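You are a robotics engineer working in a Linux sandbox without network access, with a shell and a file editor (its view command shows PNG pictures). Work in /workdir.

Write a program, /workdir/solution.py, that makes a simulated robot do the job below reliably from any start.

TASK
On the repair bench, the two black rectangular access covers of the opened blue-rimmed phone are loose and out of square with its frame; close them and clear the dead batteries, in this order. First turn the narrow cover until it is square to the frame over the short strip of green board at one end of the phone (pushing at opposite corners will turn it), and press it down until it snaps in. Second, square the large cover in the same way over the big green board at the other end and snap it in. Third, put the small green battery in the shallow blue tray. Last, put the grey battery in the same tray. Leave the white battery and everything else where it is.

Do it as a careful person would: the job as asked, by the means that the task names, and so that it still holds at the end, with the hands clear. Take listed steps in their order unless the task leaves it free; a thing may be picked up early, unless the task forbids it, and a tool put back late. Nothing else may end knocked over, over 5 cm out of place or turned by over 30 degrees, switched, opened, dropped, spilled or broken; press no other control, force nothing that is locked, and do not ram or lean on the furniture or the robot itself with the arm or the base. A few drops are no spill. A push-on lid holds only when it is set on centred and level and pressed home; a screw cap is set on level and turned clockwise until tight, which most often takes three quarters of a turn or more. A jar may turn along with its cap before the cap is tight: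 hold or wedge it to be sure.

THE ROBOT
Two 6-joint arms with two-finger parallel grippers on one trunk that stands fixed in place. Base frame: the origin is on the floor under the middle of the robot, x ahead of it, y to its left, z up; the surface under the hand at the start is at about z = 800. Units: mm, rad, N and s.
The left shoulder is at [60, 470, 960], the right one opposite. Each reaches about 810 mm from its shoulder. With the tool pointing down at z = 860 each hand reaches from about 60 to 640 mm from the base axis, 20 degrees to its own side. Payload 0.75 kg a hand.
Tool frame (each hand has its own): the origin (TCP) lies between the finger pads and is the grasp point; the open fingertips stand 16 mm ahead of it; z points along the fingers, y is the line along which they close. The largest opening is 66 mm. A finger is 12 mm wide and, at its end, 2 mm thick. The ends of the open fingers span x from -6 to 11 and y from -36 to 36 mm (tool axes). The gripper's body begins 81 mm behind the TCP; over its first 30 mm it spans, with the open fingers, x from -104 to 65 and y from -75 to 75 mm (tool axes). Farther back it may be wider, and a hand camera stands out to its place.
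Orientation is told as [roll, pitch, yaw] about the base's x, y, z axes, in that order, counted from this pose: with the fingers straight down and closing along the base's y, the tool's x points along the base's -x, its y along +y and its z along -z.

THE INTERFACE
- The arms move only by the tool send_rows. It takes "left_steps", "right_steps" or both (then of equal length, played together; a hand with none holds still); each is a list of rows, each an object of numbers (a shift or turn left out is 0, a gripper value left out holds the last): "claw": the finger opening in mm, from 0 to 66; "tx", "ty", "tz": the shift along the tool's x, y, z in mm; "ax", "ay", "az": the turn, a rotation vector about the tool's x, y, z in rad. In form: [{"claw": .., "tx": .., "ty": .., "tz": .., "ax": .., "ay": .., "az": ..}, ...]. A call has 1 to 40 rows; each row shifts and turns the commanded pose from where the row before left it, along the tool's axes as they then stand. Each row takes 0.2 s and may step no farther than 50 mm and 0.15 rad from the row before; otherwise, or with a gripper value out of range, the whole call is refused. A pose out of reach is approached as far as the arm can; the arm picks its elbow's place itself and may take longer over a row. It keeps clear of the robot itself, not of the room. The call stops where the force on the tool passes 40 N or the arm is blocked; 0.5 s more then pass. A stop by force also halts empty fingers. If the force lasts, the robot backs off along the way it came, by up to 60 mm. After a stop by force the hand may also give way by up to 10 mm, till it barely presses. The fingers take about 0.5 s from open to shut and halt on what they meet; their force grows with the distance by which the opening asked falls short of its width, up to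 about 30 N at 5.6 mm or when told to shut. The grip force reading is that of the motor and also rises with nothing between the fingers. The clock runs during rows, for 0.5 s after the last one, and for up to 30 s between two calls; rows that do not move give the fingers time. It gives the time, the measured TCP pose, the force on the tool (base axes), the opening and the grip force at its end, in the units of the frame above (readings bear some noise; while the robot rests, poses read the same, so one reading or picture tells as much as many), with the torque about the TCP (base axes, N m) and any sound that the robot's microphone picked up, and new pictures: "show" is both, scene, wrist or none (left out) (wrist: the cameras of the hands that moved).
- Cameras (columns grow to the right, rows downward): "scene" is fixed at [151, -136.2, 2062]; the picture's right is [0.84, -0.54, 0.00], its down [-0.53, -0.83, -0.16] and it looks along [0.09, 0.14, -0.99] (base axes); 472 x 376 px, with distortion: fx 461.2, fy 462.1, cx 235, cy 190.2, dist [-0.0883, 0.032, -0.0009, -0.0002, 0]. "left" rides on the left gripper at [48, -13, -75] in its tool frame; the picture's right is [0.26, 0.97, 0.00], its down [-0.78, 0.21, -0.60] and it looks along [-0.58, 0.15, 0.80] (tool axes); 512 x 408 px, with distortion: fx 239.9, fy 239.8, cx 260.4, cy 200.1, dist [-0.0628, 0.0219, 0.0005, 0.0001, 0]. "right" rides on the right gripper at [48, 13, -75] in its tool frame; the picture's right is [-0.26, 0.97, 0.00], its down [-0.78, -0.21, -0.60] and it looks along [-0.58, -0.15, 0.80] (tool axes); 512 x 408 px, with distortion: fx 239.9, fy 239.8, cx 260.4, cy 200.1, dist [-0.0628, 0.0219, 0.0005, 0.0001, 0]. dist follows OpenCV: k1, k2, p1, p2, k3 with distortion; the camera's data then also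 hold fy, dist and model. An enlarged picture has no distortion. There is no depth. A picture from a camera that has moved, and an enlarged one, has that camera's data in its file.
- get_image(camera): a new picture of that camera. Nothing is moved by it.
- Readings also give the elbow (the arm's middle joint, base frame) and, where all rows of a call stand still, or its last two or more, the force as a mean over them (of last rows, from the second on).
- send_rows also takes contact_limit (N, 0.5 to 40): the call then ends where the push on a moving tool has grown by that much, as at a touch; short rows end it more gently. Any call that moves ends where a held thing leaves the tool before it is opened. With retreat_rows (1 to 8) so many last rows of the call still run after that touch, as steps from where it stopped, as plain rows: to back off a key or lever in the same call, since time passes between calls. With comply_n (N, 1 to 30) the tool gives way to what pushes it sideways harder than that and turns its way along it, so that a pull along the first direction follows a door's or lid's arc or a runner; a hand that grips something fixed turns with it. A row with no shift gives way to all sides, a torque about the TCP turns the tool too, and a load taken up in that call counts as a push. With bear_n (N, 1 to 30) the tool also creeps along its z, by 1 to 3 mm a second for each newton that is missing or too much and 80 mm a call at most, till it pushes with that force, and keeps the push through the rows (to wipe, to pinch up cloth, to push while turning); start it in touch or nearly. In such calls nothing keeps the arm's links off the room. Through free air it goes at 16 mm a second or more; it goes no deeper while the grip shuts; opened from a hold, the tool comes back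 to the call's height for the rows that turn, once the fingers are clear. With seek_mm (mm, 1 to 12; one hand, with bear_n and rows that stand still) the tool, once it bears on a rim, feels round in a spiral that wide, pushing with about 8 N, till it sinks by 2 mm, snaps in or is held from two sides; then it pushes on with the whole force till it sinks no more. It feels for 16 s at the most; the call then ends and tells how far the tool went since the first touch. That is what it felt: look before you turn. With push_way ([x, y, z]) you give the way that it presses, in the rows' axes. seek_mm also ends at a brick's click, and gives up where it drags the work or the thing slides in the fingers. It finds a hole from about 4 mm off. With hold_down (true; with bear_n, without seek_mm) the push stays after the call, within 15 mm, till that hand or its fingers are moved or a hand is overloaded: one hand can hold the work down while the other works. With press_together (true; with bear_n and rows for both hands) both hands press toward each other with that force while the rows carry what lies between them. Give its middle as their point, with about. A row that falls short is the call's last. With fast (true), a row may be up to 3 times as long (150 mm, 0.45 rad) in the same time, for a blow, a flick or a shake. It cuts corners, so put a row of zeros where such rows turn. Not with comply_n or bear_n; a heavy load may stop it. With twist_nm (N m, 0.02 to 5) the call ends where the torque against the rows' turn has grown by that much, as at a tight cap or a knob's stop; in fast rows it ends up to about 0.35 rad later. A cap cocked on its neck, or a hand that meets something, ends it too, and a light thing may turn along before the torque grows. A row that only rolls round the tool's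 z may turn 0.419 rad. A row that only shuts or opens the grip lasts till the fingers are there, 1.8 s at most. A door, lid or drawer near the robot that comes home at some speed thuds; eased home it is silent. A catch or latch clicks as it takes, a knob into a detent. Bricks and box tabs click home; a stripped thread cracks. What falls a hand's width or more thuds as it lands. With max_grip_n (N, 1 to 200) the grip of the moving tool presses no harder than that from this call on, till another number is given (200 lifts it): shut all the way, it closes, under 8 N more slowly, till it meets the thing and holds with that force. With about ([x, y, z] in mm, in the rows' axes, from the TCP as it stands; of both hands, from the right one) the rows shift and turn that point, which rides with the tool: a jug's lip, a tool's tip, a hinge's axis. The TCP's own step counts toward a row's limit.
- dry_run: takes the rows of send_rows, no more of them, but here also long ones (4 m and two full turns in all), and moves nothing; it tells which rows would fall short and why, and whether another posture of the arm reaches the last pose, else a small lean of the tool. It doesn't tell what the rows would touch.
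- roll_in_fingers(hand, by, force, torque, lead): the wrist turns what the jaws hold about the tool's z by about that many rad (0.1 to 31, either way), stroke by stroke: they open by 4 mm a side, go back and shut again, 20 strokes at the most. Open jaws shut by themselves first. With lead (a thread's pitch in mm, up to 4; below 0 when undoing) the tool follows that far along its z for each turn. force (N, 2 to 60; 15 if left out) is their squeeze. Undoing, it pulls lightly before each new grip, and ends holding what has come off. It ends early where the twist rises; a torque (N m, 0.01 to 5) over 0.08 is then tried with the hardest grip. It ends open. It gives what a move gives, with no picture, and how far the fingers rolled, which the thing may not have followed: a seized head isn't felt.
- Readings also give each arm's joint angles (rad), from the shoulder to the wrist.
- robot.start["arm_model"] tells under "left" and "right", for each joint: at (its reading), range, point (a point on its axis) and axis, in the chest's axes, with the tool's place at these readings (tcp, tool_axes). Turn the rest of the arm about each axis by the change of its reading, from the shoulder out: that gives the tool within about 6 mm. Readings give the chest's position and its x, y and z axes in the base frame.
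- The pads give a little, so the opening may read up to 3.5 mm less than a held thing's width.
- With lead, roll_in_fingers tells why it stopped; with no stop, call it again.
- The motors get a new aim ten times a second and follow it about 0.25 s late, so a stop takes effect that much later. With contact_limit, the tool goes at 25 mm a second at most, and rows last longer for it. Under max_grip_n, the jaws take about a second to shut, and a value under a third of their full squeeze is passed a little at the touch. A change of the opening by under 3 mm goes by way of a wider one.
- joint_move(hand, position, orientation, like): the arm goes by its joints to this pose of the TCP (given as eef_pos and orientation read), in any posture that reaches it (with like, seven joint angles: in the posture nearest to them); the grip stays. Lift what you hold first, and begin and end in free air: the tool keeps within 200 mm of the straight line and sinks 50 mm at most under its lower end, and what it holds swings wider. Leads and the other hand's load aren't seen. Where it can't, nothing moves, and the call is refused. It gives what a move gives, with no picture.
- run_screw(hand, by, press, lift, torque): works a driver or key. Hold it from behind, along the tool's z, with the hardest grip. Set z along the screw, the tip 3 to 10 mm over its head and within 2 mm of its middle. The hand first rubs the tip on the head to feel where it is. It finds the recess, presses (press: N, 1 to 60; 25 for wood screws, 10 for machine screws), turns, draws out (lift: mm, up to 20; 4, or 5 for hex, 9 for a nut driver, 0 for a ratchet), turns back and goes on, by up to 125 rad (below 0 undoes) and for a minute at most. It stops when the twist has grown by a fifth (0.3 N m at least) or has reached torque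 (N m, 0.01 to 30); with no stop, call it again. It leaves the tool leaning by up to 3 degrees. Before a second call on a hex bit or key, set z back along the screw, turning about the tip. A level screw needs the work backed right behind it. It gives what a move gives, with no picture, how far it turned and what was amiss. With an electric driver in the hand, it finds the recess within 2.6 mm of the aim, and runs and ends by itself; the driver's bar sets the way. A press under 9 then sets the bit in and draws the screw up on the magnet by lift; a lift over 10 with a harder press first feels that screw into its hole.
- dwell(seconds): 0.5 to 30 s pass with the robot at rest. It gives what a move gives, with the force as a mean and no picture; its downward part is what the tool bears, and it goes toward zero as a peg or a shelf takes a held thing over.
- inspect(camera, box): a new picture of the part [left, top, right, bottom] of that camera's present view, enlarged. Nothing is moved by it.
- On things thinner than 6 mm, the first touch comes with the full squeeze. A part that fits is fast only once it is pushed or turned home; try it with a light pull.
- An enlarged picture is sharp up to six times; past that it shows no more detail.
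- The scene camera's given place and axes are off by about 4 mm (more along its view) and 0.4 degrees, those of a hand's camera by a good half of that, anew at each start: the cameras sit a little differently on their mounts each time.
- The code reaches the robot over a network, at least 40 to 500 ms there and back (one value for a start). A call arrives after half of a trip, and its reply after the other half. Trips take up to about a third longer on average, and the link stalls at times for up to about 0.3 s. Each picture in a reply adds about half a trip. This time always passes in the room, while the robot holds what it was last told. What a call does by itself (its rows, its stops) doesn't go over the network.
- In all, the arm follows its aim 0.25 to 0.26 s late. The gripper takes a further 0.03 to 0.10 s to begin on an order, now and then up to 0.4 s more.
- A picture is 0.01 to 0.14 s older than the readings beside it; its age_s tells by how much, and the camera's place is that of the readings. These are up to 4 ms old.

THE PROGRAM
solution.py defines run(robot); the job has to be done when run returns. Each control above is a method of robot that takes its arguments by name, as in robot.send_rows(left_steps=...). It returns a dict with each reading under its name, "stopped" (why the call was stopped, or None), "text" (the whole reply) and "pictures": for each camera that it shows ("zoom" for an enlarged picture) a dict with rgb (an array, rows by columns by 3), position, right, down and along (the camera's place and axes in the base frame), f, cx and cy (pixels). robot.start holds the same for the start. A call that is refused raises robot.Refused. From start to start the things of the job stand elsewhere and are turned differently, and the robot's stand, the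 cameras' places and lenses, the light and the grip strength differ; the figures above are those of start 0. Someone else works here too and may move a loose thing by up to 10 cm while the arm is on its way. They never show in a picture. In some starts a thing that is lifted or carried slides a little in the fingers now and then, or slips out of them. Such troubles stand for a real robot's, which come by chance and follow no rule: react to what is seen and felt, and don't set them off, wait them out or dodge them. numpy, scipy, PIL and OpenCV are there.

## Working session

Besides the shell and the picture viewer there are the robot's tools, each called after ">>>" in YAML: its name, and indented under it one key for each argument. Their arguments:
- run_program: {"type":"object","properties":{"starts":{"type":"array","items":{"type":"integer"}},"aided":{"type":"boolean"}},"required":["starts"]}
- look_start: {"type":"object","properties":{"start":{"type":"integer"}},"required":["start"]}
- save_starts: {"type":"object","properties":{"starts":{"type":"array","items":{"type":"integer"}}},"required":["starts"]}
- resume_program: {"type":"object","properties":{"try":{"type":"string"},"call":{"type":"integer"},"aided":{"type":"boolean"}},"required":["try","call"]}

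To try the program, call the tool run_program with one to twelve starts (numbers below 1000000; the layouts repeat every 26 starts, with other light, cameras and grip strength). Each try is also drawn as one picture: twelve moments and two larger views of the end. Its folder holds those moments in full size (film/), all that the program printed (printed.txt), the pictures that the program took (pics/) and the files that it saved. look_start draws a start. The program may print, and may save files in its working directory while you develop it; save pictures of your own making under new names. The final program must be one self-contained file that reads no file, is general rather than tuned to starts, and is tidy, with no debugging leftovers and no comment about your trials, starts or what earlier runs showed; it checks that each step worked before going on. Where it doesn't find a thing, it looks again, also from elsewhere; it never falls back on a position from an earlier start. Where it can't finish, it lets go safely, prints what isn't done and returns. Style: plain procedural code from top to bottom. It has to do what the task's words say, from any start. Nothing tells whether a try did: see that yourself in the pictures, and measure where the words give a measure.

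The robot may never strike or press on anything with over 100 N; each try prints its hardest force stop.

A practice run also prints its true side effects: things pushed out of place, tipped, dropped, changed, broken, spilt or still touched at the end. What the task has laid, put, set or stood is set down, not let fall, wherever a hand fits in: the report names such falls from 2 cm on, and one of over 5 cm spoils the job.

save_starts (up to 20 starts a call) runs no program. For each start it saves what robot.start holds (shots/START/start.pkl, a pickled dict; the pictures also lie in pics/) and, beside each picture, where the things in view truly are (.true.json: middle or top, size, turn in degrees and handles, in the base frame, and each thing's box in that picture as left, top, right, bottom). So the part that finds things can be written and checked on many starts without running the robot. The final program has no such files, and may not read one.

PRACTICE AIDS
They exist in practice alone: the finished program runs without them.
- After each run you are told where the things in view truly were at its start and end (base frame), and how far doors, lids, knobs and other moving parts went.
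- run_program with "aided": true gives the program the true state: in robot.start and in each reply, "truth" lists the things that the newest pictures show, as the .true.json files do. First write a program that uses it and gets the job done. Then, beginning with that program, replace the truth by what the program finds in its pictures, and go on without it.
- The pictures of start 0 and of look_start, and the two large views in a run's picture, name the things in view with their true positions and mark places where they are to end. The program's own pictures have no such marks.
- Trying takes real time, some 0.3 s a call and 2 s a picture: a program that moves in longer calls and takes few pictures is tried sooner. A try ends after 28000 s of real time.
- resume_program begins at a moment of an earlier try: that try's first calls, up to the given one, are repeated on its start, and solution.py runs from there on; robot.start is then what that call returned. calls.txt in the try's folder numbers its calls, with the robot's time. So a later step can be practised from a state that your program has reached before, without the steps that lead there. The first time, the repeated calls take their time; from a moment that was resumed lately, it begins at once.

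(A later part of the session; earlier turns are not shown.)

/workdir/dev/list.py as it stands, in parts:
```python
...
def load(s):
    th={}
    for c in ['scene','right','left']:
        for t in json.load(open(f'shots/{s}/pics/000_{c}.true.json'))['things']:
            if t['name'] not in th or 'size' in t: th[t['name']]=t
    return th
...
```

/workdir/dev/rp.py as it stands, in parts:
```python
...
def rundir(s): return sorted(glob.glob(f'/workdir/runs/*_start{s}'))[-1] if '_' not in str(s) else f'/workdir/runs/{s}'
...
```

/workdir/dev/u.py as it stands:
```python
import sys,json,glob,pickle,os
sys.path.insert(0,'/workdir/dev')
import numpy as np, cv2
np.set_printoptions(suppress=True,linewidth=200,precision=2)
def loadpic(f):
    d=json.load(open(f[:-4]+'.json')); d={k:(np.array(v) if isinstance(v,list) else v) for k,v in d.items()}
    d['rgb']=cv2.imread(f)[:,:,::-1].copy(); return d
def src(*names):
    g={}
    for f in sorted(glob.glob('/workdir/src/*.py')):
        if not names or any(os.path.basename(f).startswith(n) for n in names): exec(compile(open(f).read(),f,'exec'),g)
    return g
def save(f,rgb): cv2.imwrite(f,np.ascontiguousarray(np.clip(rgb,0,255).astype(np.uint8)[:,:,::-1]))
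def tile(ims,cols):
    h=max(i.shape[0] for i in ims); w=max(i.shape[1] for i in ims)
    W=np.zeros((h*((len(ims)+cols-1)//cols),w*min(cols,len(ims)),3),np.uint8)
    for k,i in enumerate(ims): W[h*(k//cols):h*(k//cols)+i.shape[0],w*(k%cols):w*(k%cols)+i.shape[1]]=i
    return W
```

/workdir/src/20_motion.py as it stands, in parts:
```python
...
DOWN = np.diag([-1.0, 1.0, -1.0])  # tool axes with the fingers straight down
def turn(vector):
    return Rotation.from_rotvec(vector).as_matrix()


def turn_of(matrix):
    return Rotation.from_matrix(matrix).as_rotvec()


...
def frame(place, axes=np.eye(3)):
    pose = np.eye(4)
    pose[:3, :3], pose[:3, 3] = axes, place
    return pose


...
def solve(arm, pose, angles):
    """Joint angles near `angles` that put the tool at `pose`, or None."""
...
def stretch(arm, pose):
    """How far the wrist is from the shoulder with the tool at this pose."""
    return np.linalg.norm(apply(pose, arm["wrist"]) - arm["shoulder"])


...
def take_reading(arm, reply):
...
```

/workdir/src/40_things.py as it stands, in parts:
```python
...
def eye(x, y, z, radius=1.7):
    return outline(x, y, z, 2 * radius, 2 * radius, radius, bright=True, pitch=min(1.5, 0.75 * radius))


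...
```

```bash
cd /workdir; E='s/x/x/' W=170 dev/lg 413 36 400 | grep -v '^plan' | cut -c1-150
```

```text
 36 r z861.5 phone 0.99/0.64/0.11 narro 1.00/1/0.00 rel [0.2 -0.1 0 0.5] base [468.4 -150.5 -82.9] err [-2 -1.6 -3.9] 
== large cover 36 t 82.6
 38 r z859.7 phone 0.92/0.29/0.05 large 0.78/0.92/0.00 rel [16.9 6.7 3.4 0 0 65.6] base [475.2 -134.5 -81.7] err [-3.1 -1.7 -4.3] 
slide phone [-13.66 -11.04 0 ]
 40 r z860.7 phone 0.95/0.67/0.03 [467.3 -143.1 800 0 0 -82.2] err [-2.8 -1.5 -4.4] 
 46 r z862.4 phone 0.97/0.64/0.08 [464.7 -146.2 800 0 0 -82.7] err [-2.9 -1.5 -4.4] 
 48 r z860.4 phone 0.90/0.30/0.05 large 0.84/1/0.00 rel [16.7 6.4 3.4 0 0 65.5] base [469.9 -138.7 -81.9] err [-3.3 -1.4 -4.5] 
 50 r z852.9 phone 0.96/0.30/0.06 large 0.93/1/0.00 rel [16.7 6.5 3.4 0 0 65.8] base [469.2 -138.1 -81.7] err [-3.1 -1.3 -4.6] 
 52 r z822.3 phone 1.00/0.26/0.10 large 0.80/1/0.00 rel [16.6 6.4 3.4 0 0 65.8] base [468.6 -138.6 -82 ] err [-3.3 -1.4 -4.5] 
 arrive x5 b [1 -0.5 1.6] [-0 -0.1 -1.3] z808.0
 62 r H z822.3 phone 1.00/0.18/0.25 large 0.90/1/0.00 rel [-6.2 -1.3 19.6 -0.9 0.2 -0.3] base [469 -143 -81.8] err [-2.2 -1.6 -4.2] 
 arrive x6 b [0.5 -1.6 0.7] [-0 0.1 0.9] z809.8
 69 r H z810.7 phone 1.00/0.35/0.25 large 0.88/1/0.00 rel [-0 0.1 8.1 -0.3 0.4 1.1] base [469.2 -143 -82.1] err [-2 -1.5 -4.1] 
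 arrive x6 b [0.5 -1.6 0.7] [0.8 0.1 1.6] z809.8
 76 r H z811.3 phone 0.99/0.35/0.25 large 0.88/1/0.00 rel [0.2 1 8.7 -0.2 0.4 0.5] base [468.9 -143 -82.1] err [-2 -1.5 -4.1] 
 arrive x6 b [0.3 -1.6 0.2] [0.2 -0.1 0.2] z809.8
 83 r H z809.9 phone 0.99/0.35/0.25 large 0.89/1/0.00 rel [0.5 0.1 7.3 -0.6 0.5 0.6] base [469 -142.7 -82.1] err [-2.2 -1.5 -4 ] 
 arrive x6 b [0.6 -1.3 0.8] [0.4 -0.4 0.4] z809.8
 90 r H z810.4 phone 0.99/0.35/0.25 large 0.88/1/0.00 rel [0.2 0.4 7.7 -0.6 0.4 0.9] base [469 -142.8 -82.1] err [-2.1 -1.5 -4 ] 
 arrive x6 b [0.6 -1.4 0.1] [-0.1 -0.3 0.2] z809.8
 97 r H z809.4 phone 0.99/0.41/0.25 large 0.88/1/0.00 rel [0.7 -0.9 6.7 -0.6 0 1 ] base [469.8 -142.6 -82.1] err [-2.8 -1.9 -4.1] 
 arrive x6 b [1 -1.5 1.3] [-0.3 0 -1.4] z809.8
 104 r H z808.4 phone 1.00/0.41/0.25 large 0.89/1/0.00 rel [-0.2 -1 5.8 -0.9 0.5 1.2] base [469.9 -142.6 -82.1] err [-3 -2 -4.1] 
 arrive x6 b [0.9 -1.3 0.4] [0.3 -0.5 0.8] z809.8
 111 r H z810.7 phone 1.00/0.36/0.25 large 0.89/1/0.00 rel [0.4 0.2 8.1 -1.2 0.8 1.2] base [469.6 -142.7 -82.1] err [-3 -2 -4.1] 
 116 r z850.1 phone 1.00/0.58/0.07 large 0.74/1/0.00 rel [0.9 -0.8 0 1.1] base [469.5 -142.4 -81.7] err [-3 -2 -4.1] 
 118 r z818.6 phone 0.95/0.56/0.06 large 0.99/1/0.00 rel [0.3 -0.4 2.2 0.6 -3.2 1.7] base [469.6 -142.6 -82 ] err [-3.2 -2.1 -4.1] 
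 push home 118
 arrive x3 b [0.9 -0.9 0.2] [0 -0.4 0.3] z805.2
 127 r z851.9 phone 1.00/0.59/0.09 large 0.78/1/0.00 rel [0.8 -0.6 0 1 ] base [472.4 -142 -81.7] err [-3.2 -2.1 -4.1] 
 129 r z818.1 phone 0.94/0.57/0.07 large 1.00/1/0.00 rel [0.4 -0.3 2.1 0.6 -3.3 1.5] base [472.3 -142 -81.9] err [-3.3 -2.1 -4.1] 
 press 6 130
 press 12 131
 press 20 132
 136 r z861.0 phone 1.00/0.61/0.07 large 0.76/1/0.00 rel [0.7 -0.5 0 1.7] base [472.7 -142.4 -81.8] err [-3.9 -2.1 -4 ] 
!! SETBACK 136 the large cover has not snapped in
== large cover 136 t 308.9
 138 r z861.0 phone 1.00/0.66/0.15 large 0.93/1/0.00 rel [-0.2 0.2 0 1.6] base [466.3 -144.8 -81.9] err [-3 -2 -4.1] 
 140 r z849.7 phone 1.00/0.58/0.10 large 0.78/1/0.00 rel [0.7 -0.6 0 1.4] base [472.7 -141.5 -81.8] err [-4.4 -2 -4.2] 
 142 r z818.3 phone 0.89/0.62/0.08 large 0.69/1/0.00 rel [0.8 -0.8 0 1 ] base [472.6 -141.3 -81.9] err [-4.7 -2.1 -4.3] 
 push home 142
 arrive x2 b [0.7 -0.4 -0.1] [0.3 -1.4 -0.3] z806.1
 150 r z850.7 phone 1.00/0.57/0.10 large 0.75/1/0.00 rel [0.7 -0.6 0 1 ] base [475.7 -140.7 -81.5] err [-4.7 -2.1 -4.3] 
 152 r z818.1 phone 0.92/0.63/0.08 large 0.74/1/0.00 rel [0.5 -0.2 0 0.9] base [475.3 -140.7 -81.7] err [-5.7 -2.6 -3.3] 
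 press 6 153
 press 12 154
 press 20 155
 159 r z860.4 phone 1.00/0.66/0.08 large 0.98/1/0.00 rel [0.4 -0.1 0 1.7] base [473.8 -141.2 -81.5] err [-6.4 -2.6 -3.5] 
!! SETBACK 159 the large cover has not snapped in
== large cover 159 t 370.4
 161 r z861.1 phone 1.00/0.65/0.19 large 0.95/1/0.00 rel [-0.1 0.1 0 1.8] base [467.8 -144.6 -81.8] err [-3.9 -2.1 -3.8] 
 163 r z853.7 phone 1.00/0.59/0.08 large 0.85/1/0.00 rel [0.5 -0.4 0 1.5] base [474.1 -141.3 -81.7] err [-5 -2.2 -3.8] 
 165 r z822.1 phone 1.00/0.58/0.07 large 0.75/1/0.00 rel [0.6 -0.5 0 1 ] base [474.4 -140.9 -81.8] err [-5 -2.2 -3.8] 
 arrive x5 b [0.9 -1.2 0.1] [-0.9 0 0 ] z808.9
 move off 174 [1.8 2.4 9.7] z826
 176 r H z825.8 phone 0.99/0.34/0.25 large 1.00/1/0.00 rel [-0.1 1.4 18 0.1 -10.2 1 ] base [473.5 -140.8 -81.5] err [-4.9 -2.2 -3.8] 
 arrive x6 b [0.8 -1 0.9] [-0.5 -0.8 -0.6] z813.5
 183 r H z812.4 phone 0.98/0.45/0.25 large 0.92/1/0.00 rel [2.5 -2 4.6 -1 0.8 1.2] base [474.5 -139.1 -81.1] err [-7.6 -2.2 -4 ] 
 arrive x6 b [1.1 -1.1 0.7] [-0.2 -0.6 0.7] z813.5
 190 r H z814.2 phone 0.99/0.40/0.25 large 0.99/1/0.00 rel [1 0 6.4 -1.3 0.9 1.9] base [474.5 -138.9 -81 ] err [-7.7 -2.2 -4 ] 
 arrive x6 b [1.4 -0.9 2.1] [0.3 0.1 0.5] z813.5
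 197 r H z814.5 phone 1.00/0.46/0.25 large 0.95/1/0.00 rel [1.1 0 6.7 -0.7 0.5 0.9] base [474.1 -138.2 -80.5] err [-7.1 -2.5 -4.6] 
 arrive x6 b [1.5 -1.2 2.9] [-0.1 0.4 0.2] z813.5
 204 r H z813.7 phone 1.00/0.41/0.25 large 1.00/1/0.00 rel [2 -0.1 4.6 -1.5 -4.7 1.2] base [474.1 -137.4 -79.9] err [-7.3 -2.5 -4.6] 
 arrive x6 b [1.7 -1.4 1.6] [-0.4 0.2 -0.1] z814.9
 211 r H z814.5 phone 1.00/0.43/0.25 large 0.96/1/0.00 rel [3.2 -0.8 5.3 -1.5 1.2 0.4] base [474 -135.9 -79.1] err [-8.8 -2.5 -4.8] 
 arrive x6 b [1.2 -1.3 1.7] [0.9 0 0 ] z814.9
 218 r H z814.9 phone 1.00/0.37/0.25 large 0.90/1/0.00 rel [2 0.6 5.7 -1.3 1.1 1 ] base [473.9 -135.6 -79 ] err [-8.9 -2.5 -4.8] 
 arrive x6 b [1.2 -1.4 2.6] [-0.3 -0.2 -0.8] z814.9
 225 r H z814.1 phone 1.00/0.41/0.25 large 1.00/1/0.00 rel [2.7 -0.3 4.7 -1.5 -7.1 2.3] base [473.7 -135.2 -78.6] err [-9 -2.5 -4.8] 
!! SETBACK 225 the phone has moved under the large cover
 move off 226 [-3.9 5.3 2.8] z807
 move off 228 [-2.2 4.8 5.9] z825
== large cover 229 t 535.1
 231 r z860.7 phone 0.99/0.67/0.11 large 0.89/1/0.00 rel [0.5 -9.5 0 2.6] base [470.1 -137.6 -77 ] err [-3.4 -1.7 -4.6] 
 233 r z851.1 phone 1.00/0.50/0.07 large 0.98/1/0.00 rel [1.4 -9.8 0 2.1] base [476.6 -131.6 -76.6] err [-8.2 -1.7 -4.8] 
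 235 r z818.4 phone 0.96/0.57/0.25 large 0.80/1/0.00 rel [1.3 -9.9 0 2 ] base [476.5 -131.8 -76.7] err [-8.5 -1.8 -4.7] 
 arrive x5 b [2.1 -1.1 1.2] [-0.7 -0.5 0.5] z806.7
 move off 244 [0.2 1.8 5.6] z825
 245 r H z830.2 phone 1.00/0.23/0.25 large 1.00/1/0.00 rel [0.2 1.4 25 0.5 -2.9 0.6] base [475.9 -130.1 -75.5] err [-8 -1.8 -4.7] 
 arrive x6 b [2.2 -1.5 1.8] [-0.4 0.4 -0.3] z811.9
 252 r H z811.4 phone 1.00/0.30/0.25 large 1.00/1/0.00 rel [-0.1 -1.1 6.3 -1.3 1.6 2.4] base [476.2 -129.5 -75.4] err [-9.7 -1.9 -4.8] 
 arrive x6 b [1.9 -1.6 1.9] [0.3 0.3 -0.5] z811.9
 259 r H z811.5 phone 1.00/0.30/0.25 large 1.00/1/0.00 rel [-0.2 0 6.4 -1.5 1.8 2.6] base [476.2 -129.5 -75.3] err [-9.8 -1.9 -4.8] 
 arrive x6 b [2.6 -1.4 3.4] [-0.5 -0.2 -1 ] z811.9
 266 r H z811.0 phone 1.00/0.32/0.25 large 1.00/1/0.00 rel [-0 -0.7 5.8 -1.8 1.7 2.9] base [476.2 -129.6 -75.3] err [-9.8 -1.9 -4.8] 
 arrive x6 b [3 -1.4 3 ] [-0.3 -0.1 -0.9] z811.9
 273 r H z810.9 phone 1.00/0.31/0.25 large 1.00/1/0.00 rel [0 -0.2 5.8 -1.8 1.6 3.1] base [476.3 -129.7 -75.3] err [-10 -2 -4.8] 
 arrive x6 b [3 -1.4 3 ] [0.3 0.4 1.6] z811.9
 280 r H z813.6 phone 1.00/0.29/0.25 large 1.00/1/0.00 rel [-0.4 0.3 8.5 -1.7 2 2.9] base [476.2 -129.5 -75.2] err [-9.9 -2 -4.8] 
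 arrive x6 b [2.6 -1.5 2.8] [-0.6 0.3 -0.5] z811.9
 287 r H z811.4 phone 1.00/0.31/0.25 large 1.00/1/0.00 rel [-0.6 -0.9 6.2 -2 1.9 3.6] base [476.1 -129.5 -75.3] err [-10.1 -2 -4.7] 
 arrive x6 b [2.4 -1.8 2.6] [-0.2 0.2 -1.3] z811.9
 294 r H z810.6 phone 1.00/0.32/0.25 large 1.00/1/0.00 rel [-0.1 -0.2 5.5 -1.9 2 3.4] base [476.2 -129.5 -75.3] err [-10.1 -2.1 -4.7] 
 move off 296 [-0.9 7.1 18.6] z829
 move off 298 [1.8 1.2 9.7] z852
 299 r z861.6 phone 1.00/0.66/0.07 large 0.82/1/0.00 rel [0.5 -2.4 0 3.8] base [478.1 -129.2 -74.8] err [-8.9 -2.1 -4.6] 
 move off 300 [1.6 3.2 16 ] z821
 301 r z836.6 phone 1.00/0.64/0.07 large 0.75/1/0.00 rel [0.6 -2.4 0 3.8] base [478.2 -128.9 -75 ] err [-8.9 -2.1 -4.7] 
!! SETBACK 301 the large cover does not lie in the frame
== large cover 302 t 706.8
 304 r z861.2 phone 1.00/0.67/0.15 large 0.99/1/0.00 rel [0.3 -1.9 3.9 1 0.2 3.9] base [472.5 -135.3 -75.7] err [-3.8 -1.5 -4.4] 
 306 r z852.5 phone 1.00/0.57/0.11 large 0.99/1/0.00 rel [0 -2 3.6 0.9 -1 4.1] base [478.2 -130.1 -75.4] err [-5.1 -1.6 -4.4] 
 308 r z823.7 phone 0.99/0.55/0.25 large 1.00/1/0.00 rel [0 -2 3.6 0.9 -1 4.1] base [477.8 -130.1 -75.5] err [-5 -1.6 -4.4] 
 arrive x5 b [2.4 -1.8 2.6] [-1 -0.1 -3.1] z808.6
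!! SETBACK 314 the fingers did not come down around the large cover
 move off 315 [0.8 0.5 5.6] z823
 move off 316 [-4.6 6.9 0.9] z860
== large cover 316 t 745.5
 318 r z861.3 phone 1.00/0.66/0.13 large 1.00/1/0.00 rel [0.6 -2.2 4.5 0.8 -0.3 3.8] base [470.7 -135.5 -75.5] err [-3.6 -1.5 -4.4] 
 320 r z853.1 phone 1.00/0.57/0.07 large 0.99/1/0.00 rel [0 -2.3 3.7 1 -0.8 4.2] base [476.4 -130.4 -75.2] err [-5.1 -1.5 -4.4] 
 322 r z822.7 phone 1.00/0.56/0.09 large 1.00/1/0.00 rel [-0 -2.2 3.7 0.8 -0.8 4.1] base [475.9 -131 -75.4] err [-5.1 -1.6 -4.3] 
 arrive x5 b [2.4 -1.8 2.6] [-1.2 0.3 -1.7] z808.7
 move off 330 [2.6 1.9 11 ] z822
 332 r H z821.5 phone 0.98/0.43/0.25 large 1.00/1/0.00 rel [1.8 5.4 18.4 3.9 -3.2 -1.2] base [470.6 -132.3 -69.5] err [-4.9 -1.7 -4.3] 
 arrive x6 b [2.4 -1.8 2.6] [-0.6 -0.9 -1.9] z810.9
 339 r H z809.0 phone 1.00/0.41/0.25 large 1.00/1/0.00 rel [1.4 -3 6 -1.6 2.2 3 ] base [471.7 -131.8 -68.9] err [-7.3 -1.7 -4.4] 
 arrive x6 b [2.3 -1.5 2.7] [0.8 -0.1 1.4] z810.9
 346 r H z812.2 phone 1.00/0.38/0.25 large 0.99/1/0.00 rel [0.4 -1.3 9.3 -1.3 2.4 2.9] base [473.5 -130.6 -68.5] err [-7.3 -1.7 -4.4] 
 arrive x6 b [2.3 -1.5 2.7] [0.7 -2.2 -2.6] z810.9
 353 r H z808.2 phone 1.00/0.43/0.25 large 0.87/1/0.00 rel [3.9 -4.4 5.3 -2 2.4 2.4] base [475.9 -129.1 -68.1] err [-7.5 -1.8 -4.5] 
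 arrive x6 b [2.3 -1.5 2.7] [-3 -1.1 -9.6] z810.8
 360 r H z804.1 phone 0.90/0.60/0.25 large 1.00/1/0.00 rel [0.4 2.9 6.4 -1 0.8 4.5] base [470.1 -131.2 -68.1] err [-5.3 -1.6 -5 ] 
 arrive x6 b [2.3 -1.5 2.7] [3.2 -1 42.7] z811.2
 367 r H z853.6 phone 1.00/0.32/0.25 large 1.00/1/0.00 rel [5.1 8.1 51.1 2.3 5.5 4.8] base [465 -132.5 -66.9] err [-6.3 -1.6 -5.2] 
!! SETBACK 367 the phone has moved under the large cover
 move off 368 [-12.9 18.1 46.1] z807
== large cover 369 t 874.5
 move off 371 [4.6 -5.6 23.7] z860
 372 r z882.4 phone 1.00/0.65/0.07 large 0.99/0.95/0.00 rel [-18.7 2.7 3.4 0 0 13.4] base [465.8 -134.1 -66.6] err [-11.6 -1.5 -5.3] 
slide phone [-17.68 -14.64 0 ]
 move off 374 [32.2 74.8 0.1] z860
 375 r z859.4 phone 1.00/0.39/0.06 [462.6 -135.6 800 0 0 -67.9] err [-4.3 -1.1 -5.3] 
 move off 377 [16.3 80.6 11.1] z823
 move off 379 [-23.8 60 2.2] z799
 move off 381 [36.5 112 28.3] z799
 move off 382 [5.4 -4.3 -52.8] z860
 383 r z807.2 phone 1.00/0.37/0.05 [460.1 -149.6 800 0 0 -70.6] err [-2.1 -1.4 -5.1] 
!! SETBACK 383 the right hand cannot reach [463 -61 843]
moves [0.5 5.6 2 ] [6.6 18 9.4]
END calls 383 t 910.5 cpu 62
```

```bash
cd /workdir; dev/lg 413 0 60 | grep -A1 -e '^plan' | cut -c1-120; cat dev/t2.py; python3 - <<'E'
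import pickle,re
R=pickle.load(open('runs/039_start413/rec.pkl','rb'))
known=('time_s','left_','right_','chest','left joints','right joints')
for i,(n,k,r) in enumerate(R,1):
    if n=='send_rows':
        x=[l for l in r['text'].split('\n') if not l.startswith(known)]
        if x: print(i,x[0][:200])
print(R[100][2].keys())
E
```

```text
plan right [0 0 180] [-66 0] [500 486]
 7 r z848.1 phone 1.00/0.76/0.11 narro 1.00/1/0.00 rel [0.9 17.2 0 -34.7] base [470.7 -145.3 -83.1]
--
plan right [0 0 0] [47.2 0 ] [587 583]
slide phone [-13.66 -11.04 0 ]
--
plan right [0 0 0] [47.2 0 ] [581 578]
 50 r z852.9 phone 0.96/0.30/0.06 large 0.93/1/0.00 rel [16.7 6.5 3.4 0 0 65.8] base [469.2 -138.1 -81.7]
from rp import *
s=sys.argv[1]; rec=pickle.load(open(rundir(s)+'/rec.pkl','rb'))
class R: pass
r=R(); r.start=pickle.load(open('shots/0/start.pkl','rb'))
cmd={}
def rd(rep,side): return frame(rep[side+'_eef_pos'],Rotation.from_euler('xyz',rep[side+'_orientation']).as_matrix()@DOWN)
lo,hi=int(sys.argv[2]),int(sys.argv[3])
for i,(n,k,rep) in enumerate(rec,1):
    if n!='send_rows': continue
    side='left' if 'left_steps' in k else 'right'
    if lo<=i<=hi:
        rows=k[side+'_steps']; prev=last[side]
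        c=prev
        tot=np.eye(4)
        for w in rows: tot=tot@frame([w['tx'],w['ty'],w['tz']],turn([w['ax'],w['ay'],w['az']]))
        print(i,side[0],len(rows),'cmd',(prev[:3,:3]@tot[:3,3]).round(1),'went',(rd(rep,side)-prev)[:3,3].round(1),'tip',(rd(rep,side)@TIP)[:3,3].round(1),'F',rep[side+'_contact_force'],'w',rep[side+'_grip_width'],rep[side+'_grip_force'],'t',rep['time_s'])
        if rep['stopped']: print(rep['text'][:700])
    last={x:rd(rep,x) for x in ('left','right')}
33 heard: snap
355 right hand out of reach, approached as far as the arm can: row 4 (row 4: joint 2 at its end (1 is at the shoulder); short by 17.0 mm and 0.035 rad)
365 right hand out of reach, approached as far as the arm can: row 2 (row 2: joint 2 at its end (1 is at the shoulder); short by 11.0 mm and 0.017 rad)
370 right hand out of reach, approached as far as the arm can: row 6 (row 6: the arm is stretched; short by 21.0 mm and 0.07 rad)
373 right hand out of reach, approached as far as the arm can: row 16 (row 16: joint 6 at its end (1 is at the shoulder); short by 4.0 mm and 0.122 rad)
376 right hand out of reach, approached as far as the arm can: row 10 (row 10: joint 6 at its end (1 is at the shoulder); short by 2.0 mm and 0.087 rad)
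378 right hand out of reach, approached as far as the arm can: row 6 (row 6: joint 6 at its end (1 is at the shoulder); short by 1.0 mm and 0.07 rad)
380 right hand out of reach, approached as far as the arm can: row 13 (row 13: joint 6 at its end (1 is at the shoulder); short by 4.0 mm and 0.087 rad)
382 right hand out of reach, approached as far as the arm can: row 4 (row 4: joint 6 at its end (1 is at the shoulder); short by 4.0 mm and 0.122 rad)
dict_keys(['stopped', 'text', 'time_s', 'left_eef_pos', 'left_orientation', 'left_contact_force', 'left_moment', 'left_grip_width', 'left_grip_force', 'left_joint angles', 'left_elbow', 'right_eef_pos', 'right_orientation', 'right_contact_force', 'right_moment', 'right_grip_width', 'right_grip_force', 'right_joint angles', 'right_elbow', "right joints allow a turn about the tool's z of", 'chest position', 'chest axes'])
```

```bash
cd /workdir; cat > dev/t5.py <<'E'
# command (as integrated) against readings, in joints
from rp import *
s=sys.argv[1]; d=rundir(s); rec=pickle.load(open(d+'/rec.pkl','rb')); side=sys.argv[2]; lo,hi,st=map(int,sys.argv[3:6])
S={k:pickle.loads(b)[0] for k,b in pickle.load(open(d+'/seen.pkl','rb'))}
arm=None
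for i,(n,k,rep) in enumerate(rec,1):
    if i in S and S[i]['side']==side: arm=S[i]
    if n!='send_rows' or side+'_steps' not in k or arm is None: continue
    for w in k[side+'_steps']: arm['command']=arm['command']@frame([w['tx'],w['ty'],w['tz']],turn([w['ax'],w['ay'],w['az']]))
    take_reading(arm,rep); aim=solve(arm,arm['command'],arm['aim']); arm['aim']=arm['aim'] if aim is None else aim
    if lo<=i<=hi and (i-lo)%st==0:
        print(i,len(k[side+'_steps']),'q',arm['angles'].round(2),'lag',((arm['aim']-arm['angles'])*1000).round(),'st %.0f %.0f'%(stretch(arm,arm['command']),stretch(arm,arm['read'])),'d',(arm['command']-arm['read'])[:3,3].round(1),'F',rep[side+'_contact_force'][2],'t',rep['time_s'],'orth %.1e'%np.abs(arm['command'][:3,:3]@arm['command'][:3,:3].T-np.eye(3)).max())
print(arm['range'].T)
E
python3 dev/t5.py 413 right 54 130 6;python3 dev/t5.py 413 right 170 340 14; python3 dev/t5.py 413 right 345 371 1
```

```text
54 9 q [0.58 0.97 0.78 0.07 1.45 0.84] lag [  1.  -5.  12. -11.  -8.  11.] st 579 580 d [ 0.2 -1.6 -0.7] F 3.8 t 121.4 orth 5.6e-15
60 5 q [0.58 0.98 0.73 0.07 1.5  0.85] lag [  1. -58.  12.  -6.  -7.   6.] st 584 585 d [ 4.2  2.  29.7] F -7.8 t 135.7 orth 6.7e-15
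66 9 q [0.6  0.94 0.84 0.07 1.4  2.  ] lag [  3. -12.  18. -10.  -9.  15.] st 573 574 d [-0.8 -1.2  1.3] F 6.9 t 150.4 orth 4.9e-15
72 9 q [0.6  0.93 0.85 0.07 1.4  2.01] lag [  3.  -8.  12. -13.  -8.  18.] st 573 574 d [-0.1 -1.2  0.8] F 3.4 t 164.5 orth 4.7e-15
78 9 q [0.6  0.94 0.84 0.07 1.41 2.  ] lag [  3. -11.  25. -13. -18.  19.] st 572 575 d [-0.9 -1.6 -1.1] F 4.2 t 178.6 orth 4.8e-15
84 9 q [0.6  0.94 0.84 0.07 1.42 2.  ] lag [  5. -15.  27. -16. -22.  24.] st 572 575 d [-0.2 -1.   0.2] F 3.7 t 192.9 orth 6.1e-15
96 9 q [0.6  0.94 0.84 0.07 1.41 2.  ] lag [  5. -13.  26. -16. -22.  26.] st 572 575 d [-0.6 -0.8 -0.8] F 5.8 t 223.1 orth 9.8e-15
102 9 q [0.6  0.94 0.83 0.09 1.42 1.99] lag [  5. -16.  32. -20. -27.  28.] st 572 575 d [-0.1 -1.5 -0.7] F 4.3 t 237.1 orth 1.2e-14
108 9 q [0.6  0.95 0.83 0.09 1.42 1.99] lag [  6. -19.  28. -22. -24.  31.] st 573 576 d [ 0.5 -1.2  1.9] F 1.5 t 251.1 orth 1.6e-14
114 3 q [0.6  0.85 0.85 0.09 1.5  1.97] lag [  5. -68.  47. -20. -25.  33.] st 569 574 d [-0.2 -1.9 23.4] F -2.5 t 262.3 orth 1.7e-14
120 9 q [0.62 0.8  1.12 0.09 1.27 2.01] lag [  8.  -9.  24. -22. -24.  37.] st 539 542 d [-1.2 -0.8 -2.2] F 5.2 t 271.9 orth 1.6e-14
126 3 q [0.6  0.91 0.76 0.09 1.53 1.98] lag [  1. -19.  26. -25. -25.  25.] st 580 582 d [ 3.  -3.   2.8] F -2.2 t 283.6 orth 1.6e-14
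[[-3.05 -1.82  0.03 -3.05 -1.83 -3.05]
 [ 3.05  1.22  3.11  3.05  2.2   3.05]]
170 9 q [0.55 0.92 0.88 0.2  1.35 1.9 ] lag [  8. -24.  50. -22. -44.  28.] st 565 570 d [-1.6 -1.1 -2. ] F 4.9 t 403.6 orth 2.3e-14
184 9 q [0.48 0.89 0.95 0.4  1.3  1.77] lag [  8. -31.  52. -23. -49.  32.] st 557 563 d [-1.1 -1.1  0.6] F 4.4 t 432.5 orth 2.7e-14
198 9 q [0.48 0.9  0.94 0.42 1.31 1.77] lag [  9. -28.  43. -26. -43.  35.] st 559 564 d [-0.4 -0.8  1.1] F 3.9 t 465.4 orth 3.6e-14
212 9 q [0.45 0.91 0.96 0.52 1.31 1.68] lag [  9. -40.  59. -23. -60.  31.] st 555 562 d [-0.3 -0.5  2.7] F 2.0 t 498.4 orth 4.0e-14
226 3 q [0.45 0.94 0.92 0.55 1.35 1.62] lag [ 11. -27.  55. -21. -58.  27.] st 561 567 d [-1.5  0.5 -3.5] F 6.8 t 530.2 orth 3.9e-14
240 9 q [0.48 0.92 0.95 0.47 1.32 1.64] lag [ 11. -36.  57. -31. -61.  40.] st 557 563 d [-0.  -0.7  0.7] F 7.7 t 568.8 orth 4.6e-14
254 9 q [0.45 0.98 0.84 0.55 1.39 1.61] lag [ 11. -45.  72. -31. -71.  39.] st 568 575 d [ 0.  -0.6  0.8] F 3.2 t 599.7 orth 4.3e-14
268 9 q [0.45 0.98 0.83 0.55 1.4  1.61] lag [ 12. -46.  72. -36. -71.  43.] st 568 576 d [ 0.3 -0.9  1. ] F 3.7 t 632.9 orth 3.3e-14
282 9 q [0.45 0.99 0.81 0.55 1.41 1.61] lag [ 12. -58.  95. -36. -88.  42.] st 568 577 d [-0.3 -1.1  1.1] F 4.0 t 666.8 orth 2.7e-14
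296 4 q [0.45 1.01 0.67 0.58 1.54 1.6 ] lag [ 11. -84. 117. -30. -97.  30.] st 579 589 d [0.6 0.7 9.9] F -1.8 t 698.4 orth 3.1e-14
310 9 q [0.56 1.03 0.67 0.22 1.49 1.73] lag [ 13. -44.  75. -44. -67.  73.] st 583 589 d [ 0.7 -0.8  0.9] F 2.5 t 732.0 orth 3.1e-14
324 9 q [0.56 1.01 0.71 0.22 1.47 1.72] lag [ 14. -31.  58. -44. -50.  76.] st 581 586 d [-0.4 -0.9 -0.8] F 4.8 t 770.4 orth 3.5e-14
338 9 q [0.53 1.13 0.49 0.33 1.66 1.72] lag [ 13. -68. 117. -42. -89.  57.] st 593 599 d [0.6 0.  1.7] F 1.8 t 802.8 orth 3.6e-14
[[-3.05 -1.82  0.03 -3.05 -1.83 -3.05]
 [ 3.05  1.22  3.11  3.05  2.2   3.05]]
345 9 q [0.53 1.17 0.4  0.34 1.71 1.73] lag [  14.  -82.  150.  -46. -100.   48.] st 596 603 d [-0.4 -0.6  0.6] F 3.1 t 819.6 orth 3.9e-14
347 9 q [0.53 1.2  0.36 0.34 1.73 1.73] lag [  13. -100.  176.  -45. -113.   43.] st 597 604 d [ 0.3 -0.5  3.5] F 0.8 t 823.4 orth 4.0e-14
348 9 q [0.53 1.22 0.31 0.34 1.76 1.74] lag [  11. -118.  224.  -46. -142.   37.] st 597 605 d [ 0.2 -1.1 -0. ] F 3.7 t 826.0 orth 4.0e-14
349 9 q [0.53 1.17 0.41 0.34 1.7  1.72] lag [ 13. -73. 125. -46. -85.  55.] st 597 602 d [ 0.7 -0.4  2.7] F 5.8 t 828.7 orth 4.1e-14
350 9 q [0.53 1.2  0.35 0.34 1.73 1.73] lag [  13. -104.  178.  -48. -114.   43.] st 597 604 d [ 0.5 -0.5  4.8] F 1.6 t 831.5 orth 4.2e-14
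351 9 q [0.53 1.21 0.33 0.34 1.75 1.73] lag [  12. -109.  196.  -45. -124.   40.] st 598 605 d [ 0.2 -0.8  3. ] F 2.8 t 834.1 orth 4.3e-14
352 9 q [0.52 1.22 0.32 0.34 1.75 1.73] lag [  17. -118.  202.  -48. -128.   45.] st 598 605 d [-0.5  1.4  5.9] F 3.5 t 836.7 orth 4.4e-14
354 9 q [0.53 1.23 0.3  0.34 1.76 1.73] lag [  14. -105.  181.  -50. -112.   41.] st 600 605 d [ 1.  -0.1  4.6] F 6.1 t 840.2 orth 4.4e-14
355 9 q [0.52 1.22 0.28 0.37 1.78 1.71] lag [  25.  -92.  191.  -84. -131.   64.] st 600 605 d [ 0.6  0.5 -8.1] F -3.4 t 841.8 orth 4.5e-14
356 9 q [0.51 1.19 0.38 0.37 1.72 1.68] lag [ 28. -52. 102. -82. -90.  83.] st 600 603 d [ 1.9  2.4 -5.5] F -3.0 t 844.4 orth 4.6e-14
357 9 q [0.51 1.21 0.28 0.38 1.77 1.7 ] lag [  28.  -62.  181.  -86. -126.   72.] st 601 605 d [ -2.5   0.3 -22.7] F 2.0 t 847.0 orth 4.6e-14
358 9 q [0.52 1.17 0.43 0.37 1.7  1.67] lag [ 29. -40.  75. -83. -77.  89.] st 599 602 d [ 2.1  3.  -5. ] F -3.6 t 849.9 orth 4.7e-14
359 9 q [0.52 1.25 0.3  0.38 1.76 1.7 ] lag [  28.  -98.  162.  -88. -119.   69.] st 601 605 d [3.3 2.8 3.2] F -6.4 t 852.5 orth 4.7e-14
361 9 q [0.49 1.18 0.37 0.44 1.75 1.68] lag [  26.  -59.  137.  -83. -113.   67.] st 598 604 d [  0.7   1.5 -13.1] F -0.5 t 856.2 orth 4.8e-14
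362 9 q [0.49 1.27 0.25 0.45 1.8  1.7 ] lag [  26. -131.  259.  -87. -172.   41.] st 598 606 d [ 0.7  1.1 -6.7] F -2.2 t 859.1 orth 4.8e-14
363 9 q [0.49 1.22 0.35 0.44 1.74 1.68] lag [  26.  -79.  159.  -84. -120.   62.] st 599 604 d [ 0.8  1.2 -7.8] F -3.7 t 861.9 orth 4.8e-14
364 9 q [0.49 1.19 0.36 0.45 1.74 1.67] lag [  27.  -52.  140.  -85. -114.   71.] st 599 604 d [ -0.4   1.1 -18. ] F 2.3 t 864.5 orth 4.9e-14
365 9 q [0.48 1.21 0.26 0.48 1.8  1.68] lag [  38.  -67.  247. -122. -170.   64.] st 599 606 d [ -5.3  -0.6 -43.1] F -0.6 t 865.7 orth 5.0e-14
366 9 q [0.48 1.1  0.45 0.48 1.71 1.63] lag [  44.    3.  128. -118. -122.  105.] st 595 601 d [ -6.7   1.6 -49.4] F 0.8 t 868.3 orth 5.0e-14
368 12 q [0.48 1.14 0.41 0.58 1.73 1.49] lag [  41.  -16.  151. -114. -140.   75.] st 596 602 d [ -5.1   2.7 -47. ] F 0.7 t 872.9 orth 5.1e-14
369 4 q [0.48 1.15 0.38 0.59 1.74 1.49] lag [  41.  -25.  181. -117. -150.   69.] st 596 603 d [ -6.7   1.8 -50.6] F -1.2 t 874.5 orth 5.1e-14
370 40 q [0.45 1.15 0.23 0.65 2.   1.3 ] lag [ 222. -332.  662. -579. -529. 3545.] st 570 606 d [-16.   19.8 -45.7] F 3.0 t 876.7 orth 5.0e-14
371 1 q [0.45 1.09 0.42 0.62 1.91 1.16] lag [ 217. -266.  457. -539. -423. 3593.] st 571 602 d [-14.2  20.1 -24.9] F -2.0 t 877.7 orth 5.0e-14
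[[-3.05 -1.82  0.03 -3.05 -1.83 -3.05]
 [ 3.05  1.22  3.11  3.05  2.2   3.05]]
```

```bash
cd /workdir; for s in 406 404 394 391; do echo == $s; python3 dev/t5.py $s right 10 200 1 | awk '$2==9' | awk 'NR%7==1' | cut -c1-125; done; python3 - <<'E'
import pickle
R=pickle.load(open('runs/039_start413/rec.pkl','rb'))
for i in (72,78):
    print(i); [print('  ',list(r.values())) for r in R[i-1][1]['right_steps']]
E
```

```text
== 406
11 9 q [1.   0.53 1.64 0.02 0.98 1.34] lag [ 3.  1.  7. -1. -7.  1.] st 454 455 d [-1.8 -0.5 -2.3] F 5.6 t 34.2 orth 2.1e-15
22 9 q [1.03 0.56 1.56 0.02 1.02 0.75] lag [ 4.  2.  9. -1. -8.  2.] st 468 470 d [-2.3 -0.8 -3.2] F 6.6 t 58.5 orth 1.3e-15
55 9 q [ 0.83  0.37  1.91  0.02  0.88 -2.6 ] lag [  3.   1.  13.  -4. -12.   7.] st 395 398 d [-2.5 -1.8 -3.3] F 4.7 t 129.4 
63 9 q [ 0.83  0.36  1.91  0.02  0.87 -2.61] lag [ 2.  1. 10. -1. -8. 11.] st 394 397 d [-2.3 -1.5 -2.7] F 5.8 t 148.1 orth 1
72 9 q [ 0.83  0.36  1.91  0.02  0.87 -2.61] lag [ 4.  5. 12. -5. -9. 18.] st 394 397 d [-3.  -2.2 -4.7] F 6.4 t 168.2 orth 2
80 9 q [ 0.83  0.36  1.91  0.03  0.87 -2.61] lag [  6.   5.   7. -11.  -5.  23.] st 394 396 d [-2.2 -1.4 -3.6] F 6.3 t 187.0 
88 9 q [ 0.83  0.36  1.91  0.03  0.88 -2.61] lag [  5.   2.  16.  -9. -16.  21.] st 393 397 d [-2.4 -2.1 -4.3] F 7.0 t 205.7 
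96 9 q [ 0.83  0.36  1.91  0.03  0.87 -2.62] lag [  7.   2.  13. -12. -13.  27.] st 393 396 d [-2.7 -1.5 -3.7] F 6.5 t 224.4 
== 404
11 9 q [ 0.88  0.43  1.8   0.04  0.9  -0.81] lag [ 4.  0.  7. -3. -4.  1.] st 420 422 d [-2.1 -0.7 -1.7] F 3.5 t 39.3 orth 8.
47 9 q [0.84 0.67 1.34 0.05 1.12 1.67] lag [ 3.  0.  2. -1.  3.  5.] st 509 509 d [-2.  -0.2 -0.9] F 5.3 t 117.7 orth 6.0e-15
57 9 q [0.85 0.67 1.35 0.05 1.12 1.7 ] lag [ 3. -3. 11. -1. -8. -1.] st 507 508 d [-2.3 -0.3 -1.7] F 5.3 t 141.0 orth 5.1e-15
66 9 q [0.85 0.66 1.36 0.05 1.11 1.69] lag [ 2.  1.  3.  1. -3. -3.] st 505 506 d [-1.4  0.4 -1.5] F 5.2 t 163.8 orth 4.4e-15
== 394
11 9 q [ 0.74  0.72  1.27 -0.02  1.11 -2.23] lag [ 3. -2. 11.  1. -6. -0.] st 518 520 d [-2.5 -0.2 -2. ] F 5.5 t 36.5 orth 2.
42 9 q [ 0.88  0.84  1.03  0.06  1.15 -0.74] lag [ 2.  4. -0.  4. -5. -1.] st 554 554 d [-1.4  1.7 -2.1] F 4.6 t 92.9 orth 4.
53 9 q [ 0.92  0.8   1.11 -0.04  1.13  0.49] lag [ -0.  -2.  16.  -1. -12.  -2.] st 541 543 d [-1.  -1.6 -3.1] F 5.6 t 117.6 
62 9 q [ 0.91  0.79  1.13 -0.03  1.12  0.48] lag [ 5.  2.  5. -6. -9.  5.] st 540 541 d [-1.2  1.1 -2.1] F 3.4 t 137.3 orth 1
72 9 q [ 0.9   0.7   1.07 -0.01  1.24  0.46] lag [ 13.  17.  19. -21. -22.  20.] st 546 549 d [ -3.7   0.8 -14.6] F 4.2 t 159
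90 9 q [ 0.9   0.84  1.03 -0.    1.24  0.46] lag [  5.  -4.  17.  -6. -11.   6.] st 552 554 d [-2.5 -0.7 -2.4] F 4.2 t 190.3 
99 9 q [ 0.9   0.85  1.01 -0.01  1.25  0.46] lag [  3. -13.  26.  -3. -24.   4.] st 553 556 d [-1.7 -0.2 -0.6] F 3.1 t 209.8 
116 9 q [ 0.84  0.8   1.13 -0.    1.19  0.39] lag [  1. -11.  16.  -6. -18.   2.] st 538 541 d [ 0.6 -0.4  1.2] F 2.7 t 239.7
== 391
11 9 q [ 0.66  0.75  1.22  0.01  1.17 -2.14] lag [ 3.  0.  6. -7. -4.  5.] st 526 527 d [-1.3 -0.5 -1.9] F 6.4 t 38.0 orth 3.
42 9 q [ 0.77  0.82  1.09  0.17  1.04 -0.71] lag [  2.  -4.  16.   1. -12.   1.] st 544 546 d [-2.1 -0.8 -2.6] F 5.2 t 100.5 
55 9 q [ 0.86  0.75  1.21 -0.13  0.98  0.66] lag [  5.  -1.  15.  -5. -10.  -0.] st 527 529 d [-3.2 -0.2 -3.3] F 4.0 t 130.2 
63 9 q [ 0.86  0.75  1.21 -0.14  0.98  0.66] lag [  1.  -1.  12.   4. -13.  -7.] st 527 529 d [-1.7 -0.  -2.8] F 5.0 t 151.2 
71 9 q [ 0.86  0.75  1.22 -0.14  0.98  0.67] lag [  1.  -3.  12.   3. -14. -12.] st 526 528 d [-1.5  0.6 -1.3] F 3.5 t 171.7 
82 9 q [ 0.85  0.65  1.17 -0.09  1.09  0.63] lag [ 14.  20.  37. -29. -38.   8.] st 530 535 d [ -4.7  -0.9 -21.4] F 7.2 t 196
72
   [1.3, 2.4, -19.3, -0.014, 0.029, -0.009]
   [1.5, 2.1, -19.4, -0.015, 0.029, -0.009]
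   [-0.0, -0.0, -0.0, 0.0, 0.0, -0.0]
   [-4.2, -5.8, 29.2, 0.042, -0.029, 0.009]
   [0.0, 0.1, 1.8, -0.002, -0.006, 0.002]
   [0.0, 0.1, 1.8, -0.003, -0.005, 0.002]
   [0.0, 0.1, 1.8, -0.003, -0.006, 0.002]
   [0.0, 0.1, 1.8, -0.002, -0.006, 0.002]
   [0.1, 0.0, 1.8, -0.003, -0.006, 0.002]
78
   [1.3, 2.6, -18.9, -0.014, 0.029, -0.008]
   [1.6, 2.3, -19.0, -0.015, 0.029, -0.01]
   [0.0, 0.0, -0.0, -0.0, 0.0, 0.0]
   [-4.1, -5.9, 29.2, 0.042, -0.029, 0.01]
   [-0.1, 0.1, 1.8, -0.003, -0.005, 0.002]
   [0.0, 0.1, 1.8, -0.002, -0.006, 0.001]
   [0.0, 0.1, 1.8, -0.003, -0.006, 0.002]
   [0.1, 0.1, 1.8, -0.002, -0.006, 0.002]
   [-0.0, 0.1, 1.8, -0.003, -0.005, 0.002]
```

```bash
cd /workdir; cat > dev/t6.py <<'E'
from rp import *
def rd(rep,side): return frame(rep[side+'_eef_pos'],Rotation.from_euler('xyz',rep[side+'_orientation']).as_matrix()@DOWN)
def H(name,c,rows):
    c0=c.copy(); V=np.zeros(3); c=c.copy()
    for w in rows:
        t=np.array([w['tx'],w['ty'],w['tz']]); v=np.array([w['ax'],w['ay'],w['az']]); V+=v
        c[:3,3]+=c[:3,:3]@t
        if name=='prod': c[:3,:3]=c[:3,:3]@turn(v)
        if name=='sum': c[:3,:3]=c0[:3,:3]@turn(V)
        if name=='XYZ': c[:3,:3]=c[:3,:3]@Rotation.from_euler('XYZ',v).as_matrix()
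        if name=='xyz': c[:3,:3]=c[:3,:3]@Rotation.from_euler('xyz',v).as_matrix()
        if name=='left': c[:3,:3]=turn(c0[:3,:3]@v)@c[:3,:3]
    return c
for s in sys.argv[1:]:
    d=rundir(s); rec=pickle.load(open(d+'/rec.pkl','rb')); n0,b=pickle.load(open(d+'/seen.pkl','rb'))[0]; arm=pickle.loads(b)[0]; side=arm['side']
    for name in ('prod','sum','XYZ','xyz','left'):
        c=arm['command'].copy(); out=[]
        for i,(n,k,rep) in enumerate(rec,1):
            if i<=n0 or n!='send_rows' or side+'_steps' not in k: continue
            if rep['stopped'] or i>340: break
            c=H(name,c,k[side+'_steps'])
            if len(k[side+'_steps'])==9 and i>40: r=rd(rep,side); out.append(np.r_[turn_of(r[:3,:3].T@c[:3,:3])*1000,(c-r)[:3,3]])
        o=np.array(out); m=max(3,len(o)//6)
        print(s,name,len(o),'first',o[:m].mean(0).round(1),'last',o[-m:].mean(0).round(1))
E
python3 dev/t6.py 413 406 391 403
```

```text
413 prod 163 first [ -7.  -10.2  11.8  -0.5  -1.    0.1] last [-44.8 -38.6  54.8   0.   -0.9   1.1]
413 sum 163 first [15.  15.5 29.7 -2.4  0.  -0.3] last [-295.7   49.   266.5   20.2    0.2   15.3]
413 XYZ 163 first [-14.9 -20.8  -1.3  -0.3  -0.5   0.4] last [ -82.2 -166.8  -70.3   -1.5   -1.2   -0.9]
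413 xyz 163 first [ 0.7  0.4 24.9 -0.8 -1.6 -0.1] last [-11.5  92.7 178.6   2.   -1.    3. ]
413 left 163 first [28.4 13.5 48.6 -3.3 -0.5 -0.4] last [-558.9  357.1  508.8   36.1   -1.5   35.9]
406 prod 41 first [-1.9 -5.8  5.  -3.  -1.7 -3.6] last [-9.2  4.4 15.1 -2.3 -1.5 -4.2]
406 sum 41 first [27.  54.  14.2 -3.  -0.3 -3.2] last [44.1 80.5 41.3 -1.6  1.1 -3.1]
406 XYZ 41 first [-3.9 -7.4 11.8 -3.7 -2.  -3.4] last [-10.9   2.7  46.7  -2.8  -1.5  -4.1]
406 xyz 41 first [ 0.2 -4.  -1.9 -2.2 -1.4 -3.7] last [ -7.2   6.4 -16.5  -1.9  -1.6  -4.4]
406 left 41 first [82.  84.1 21.4 -3.5  1.8 -2.7] last [131.8 112.5  65.6  -1.7   4.3  -0.9]
391 prod 27 first [ 2.7  0.7 -3.3 -2.  -0.  -2.4] last [ -4.7  -3.2 -16.   -2.5   0.   -2.5]
391 sum 27 first [-27.6  15.4  14.8  -4.    1.5   0.1] last [-25.5  19.3  18.1  -4.3   1.6   0.1]
391 XYZ 27 first [  1.2 -10.3   3.6  -0.9   0.4  -2.5] last [-11.9 -10.5  10.7  -1.5   0.7  -2.7]
391 xyz 27 first [  3.8  11.9 -10.4  -3.2  -0.5  -2.2] last [  1.6   4.2 -43.   -3.4  -0.7  -2.3]
391 left 27 first [-19.9  17.5  25.1  -3.9   1.1  -0. ] last [-7.9 15.2 44.3 -4.2  1.3 -0. ]
403 prod 21 first [ 1.8 -2.6 -4.8 -1.9 -0.2 -4.1] last [-3.   5.7 -3.2 -1.3 -0.2 -3.7]
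403 sum 21 first [39.   7.  11.5 -5.5  0.8 -3.9] last [-5.  30.  22.8 -4.7  0.5 -3.5]
403 XYZ 21 first [ 3.  -4.5 12.7 -3.6 -0.5 -3.9] last [-5.8  4.  25.4 -3.6 -0.8 -3.6]
403 xyz 21 first [  0.6  -0.6 -22.4  -0.2   0.2  -4.3] last [  0.    7.6 -31.8   1.    0.4  -3.9]
403 left 21 first [67.5 31.9 25.7 -8.4  2.7 -3.7] last [52.  55.9 48.2 -8.1  3.3 -2.7]
```

```bash
cd /workdir; python3 - <<'E'
s=open('dev/t6.py').read()
s=s.replace("        if name=='sum'","""        if name.startswith('r'): c[:3,:3]=c[:3,:3]@turn(v)
        if name=='rrow': c=rnd(c)
        if name=='sum'""").replace("    return c\n","    return rnd(c) if name=='rcall' else rnd(c,1) if name=='rvec' else rnd(c,2) if name=='rq' else rnd(c,3) if name=='rm' else c\n").replace("('prod','sum','XYZ','xyz','left')","('prod','rrow','rcall','rvec','rq','rm')")
s=s.replace("def H(","""def rnd(c,k=0):
    R=Rotation.from_matrix(c[:3,:3]@DOWN)
    R=Rotation.from_euler('xyz',R.as_euler('xyz').round(3)) if k==0 else Rotation.from_rotvec(R.as_rotvec().round(3)) if k==1 else Rotation.from_quat(R.as_quat().round(3)) if k==2 else Rotation.from_matrix(R.as_matrix().round(3))
    return frame(c[:3,3].round(1),R.as_matrix()@DOWN)
def H(""")
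open('dev/t6.py','w').write(s)
E
python3 dev/t6.py 413 406 391 403
```

```text
413 prod 163 first [ -7.  -10.2  11.8  -0.5  -1.    0.1] last [-44.8 -38.6  54.8   0.   -0.9   1.1]
413 rrow 163 first [-13.4  -2.1  50.    3.3  -3.3  -0.5] last [-58.  109.  111.7  11.1  -8.    0.7]
413 rcall 163 first [-5.2 -7.1  6.9 -0.9 -0.3  0.1] last [-37.2   1.   18.7  -0.6   0.2   0.7]
413 rvec 163 first [-4.1 -8.2  8.  -0.8 -0.9 -0.6] last [-31.5 -27.   29.3  -0.5  -0.8  -0.3]
413 rq 163 first [-7.7 -8.  17.4 -0.5 -1.1 -0.4] last [-45.8 -28.   46.8   0.6  -0.7  -0.2]
413 rm 163 first [-7.5 -6.3  9.4 -0.2 -1.1 -0.1] last [-50.4 -28.9  34.4   0.9  -0.7   0.9]
406 prod 41 first [-1.9 -5.8  5.  -3.  -1.7 -3.6] last [-9.2  4.4 15.1 -2.3 -1.5 -4.2]
406 rrow 41 first [-9.  -0.2  1.5 -1.6 -3.  -3. ] last [-18.4  11.6  -8.2   3.6  -5.7  -2.8]
406 rcall 41 first [-2.8 -5.5  3.2 -2.3 -1.6 -3.8] last [-10.5   7.6  28.1  -1.6  -1.3  -5.5]
406 rvec 41 first [-2.1 -5.2  2.3 -2.3 -1.8 -4. ] last [-11.3   5.4  28.1  -1.6  -1.5  -5.7]
406 rq 41 first [ 0.9 -7.8  4.3 -2.8 -1.7 -3.7] last [-4.2  0.2 14.  -2.1 -1.6 -5.1]
406 rm 41 first [-2.8 -4.   5.9 -2.7 -1.6 -3.9] last [-11.8   7.8  18.7  -1.9  -1.6  -5.6]
391 prod 27 first [ 2.7  0.7 -3.3 -2.  -0.  -2.4] last [ -4.7  -3.2 -16.   -2.5   0.   -2.5]
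391 rrow 27 first [ 1.3  6.3 -3.8 -1.7 -0.9 -1.9] last [-31.7  19.8 -18.9  -2.3   0.   -1.6]
391 rcall 27 first [ 3.1  0.3 -4.6 -1.9 -0.2 -2.7] last [ -2.   -6.1 -23.   -2.6  -0.1  -2.9]
391 rvec 27 first [ 1.6 -0.2 -5.3 -2.1 -0.1 -2.6] last [ -2.3  -6.5 -23.6  -2.8  -0.   -2.8]
391 rq 27 first [ 3.3 -0.8 -1.  -1.4  0.1 -2.6] last [ -3.9  -5.3 -12.9  -2.    0.2  -2.8]
391 rm 27 first [ 2.6  1.1 -6.  -2.  -0.2 -2.6] last [ -2.   -3.7 -21.4  -2.6  -0.1  -2.9]
403 prod 21 first [ 1.8 -2.6 -4.8 -1.9 -0.2 -4.1] last [-3.   5.7 -3.2 -1.3 -0.2 -3.7]
403 rrow 21 first [  3.2  -2.9 -35.2   2.8   1.8  -3.7] last [ -1.5   3.5 -38.5   6.1   3.6  -2.1]
403 rcall 21 first [ 0.9 -3.3 -9.6 -1.6 -0.  -3.7] last [ -4.6   7.5 -13.6  -0.8  -0.1  -3.4]
403 rvec 21 first [  0.4  -3.3 -10.6  -1.6   0.   -3.7] last [ -3.3   8.4 -15.   -0.9   0.1  -3.3]
403 rq 21 first [ 4.1 -0.3 -1.5 -2.4 -0.1 -4.1] last [ 5.4  1.7  0.4 -2.  -0.1 -4. ]
403 rm 21 first [  1.   -2.  -10.7  -1.6   0.1  -3.8] last [ -3.5   7.3 -10.   -0.9   0.2  -3.5]
```

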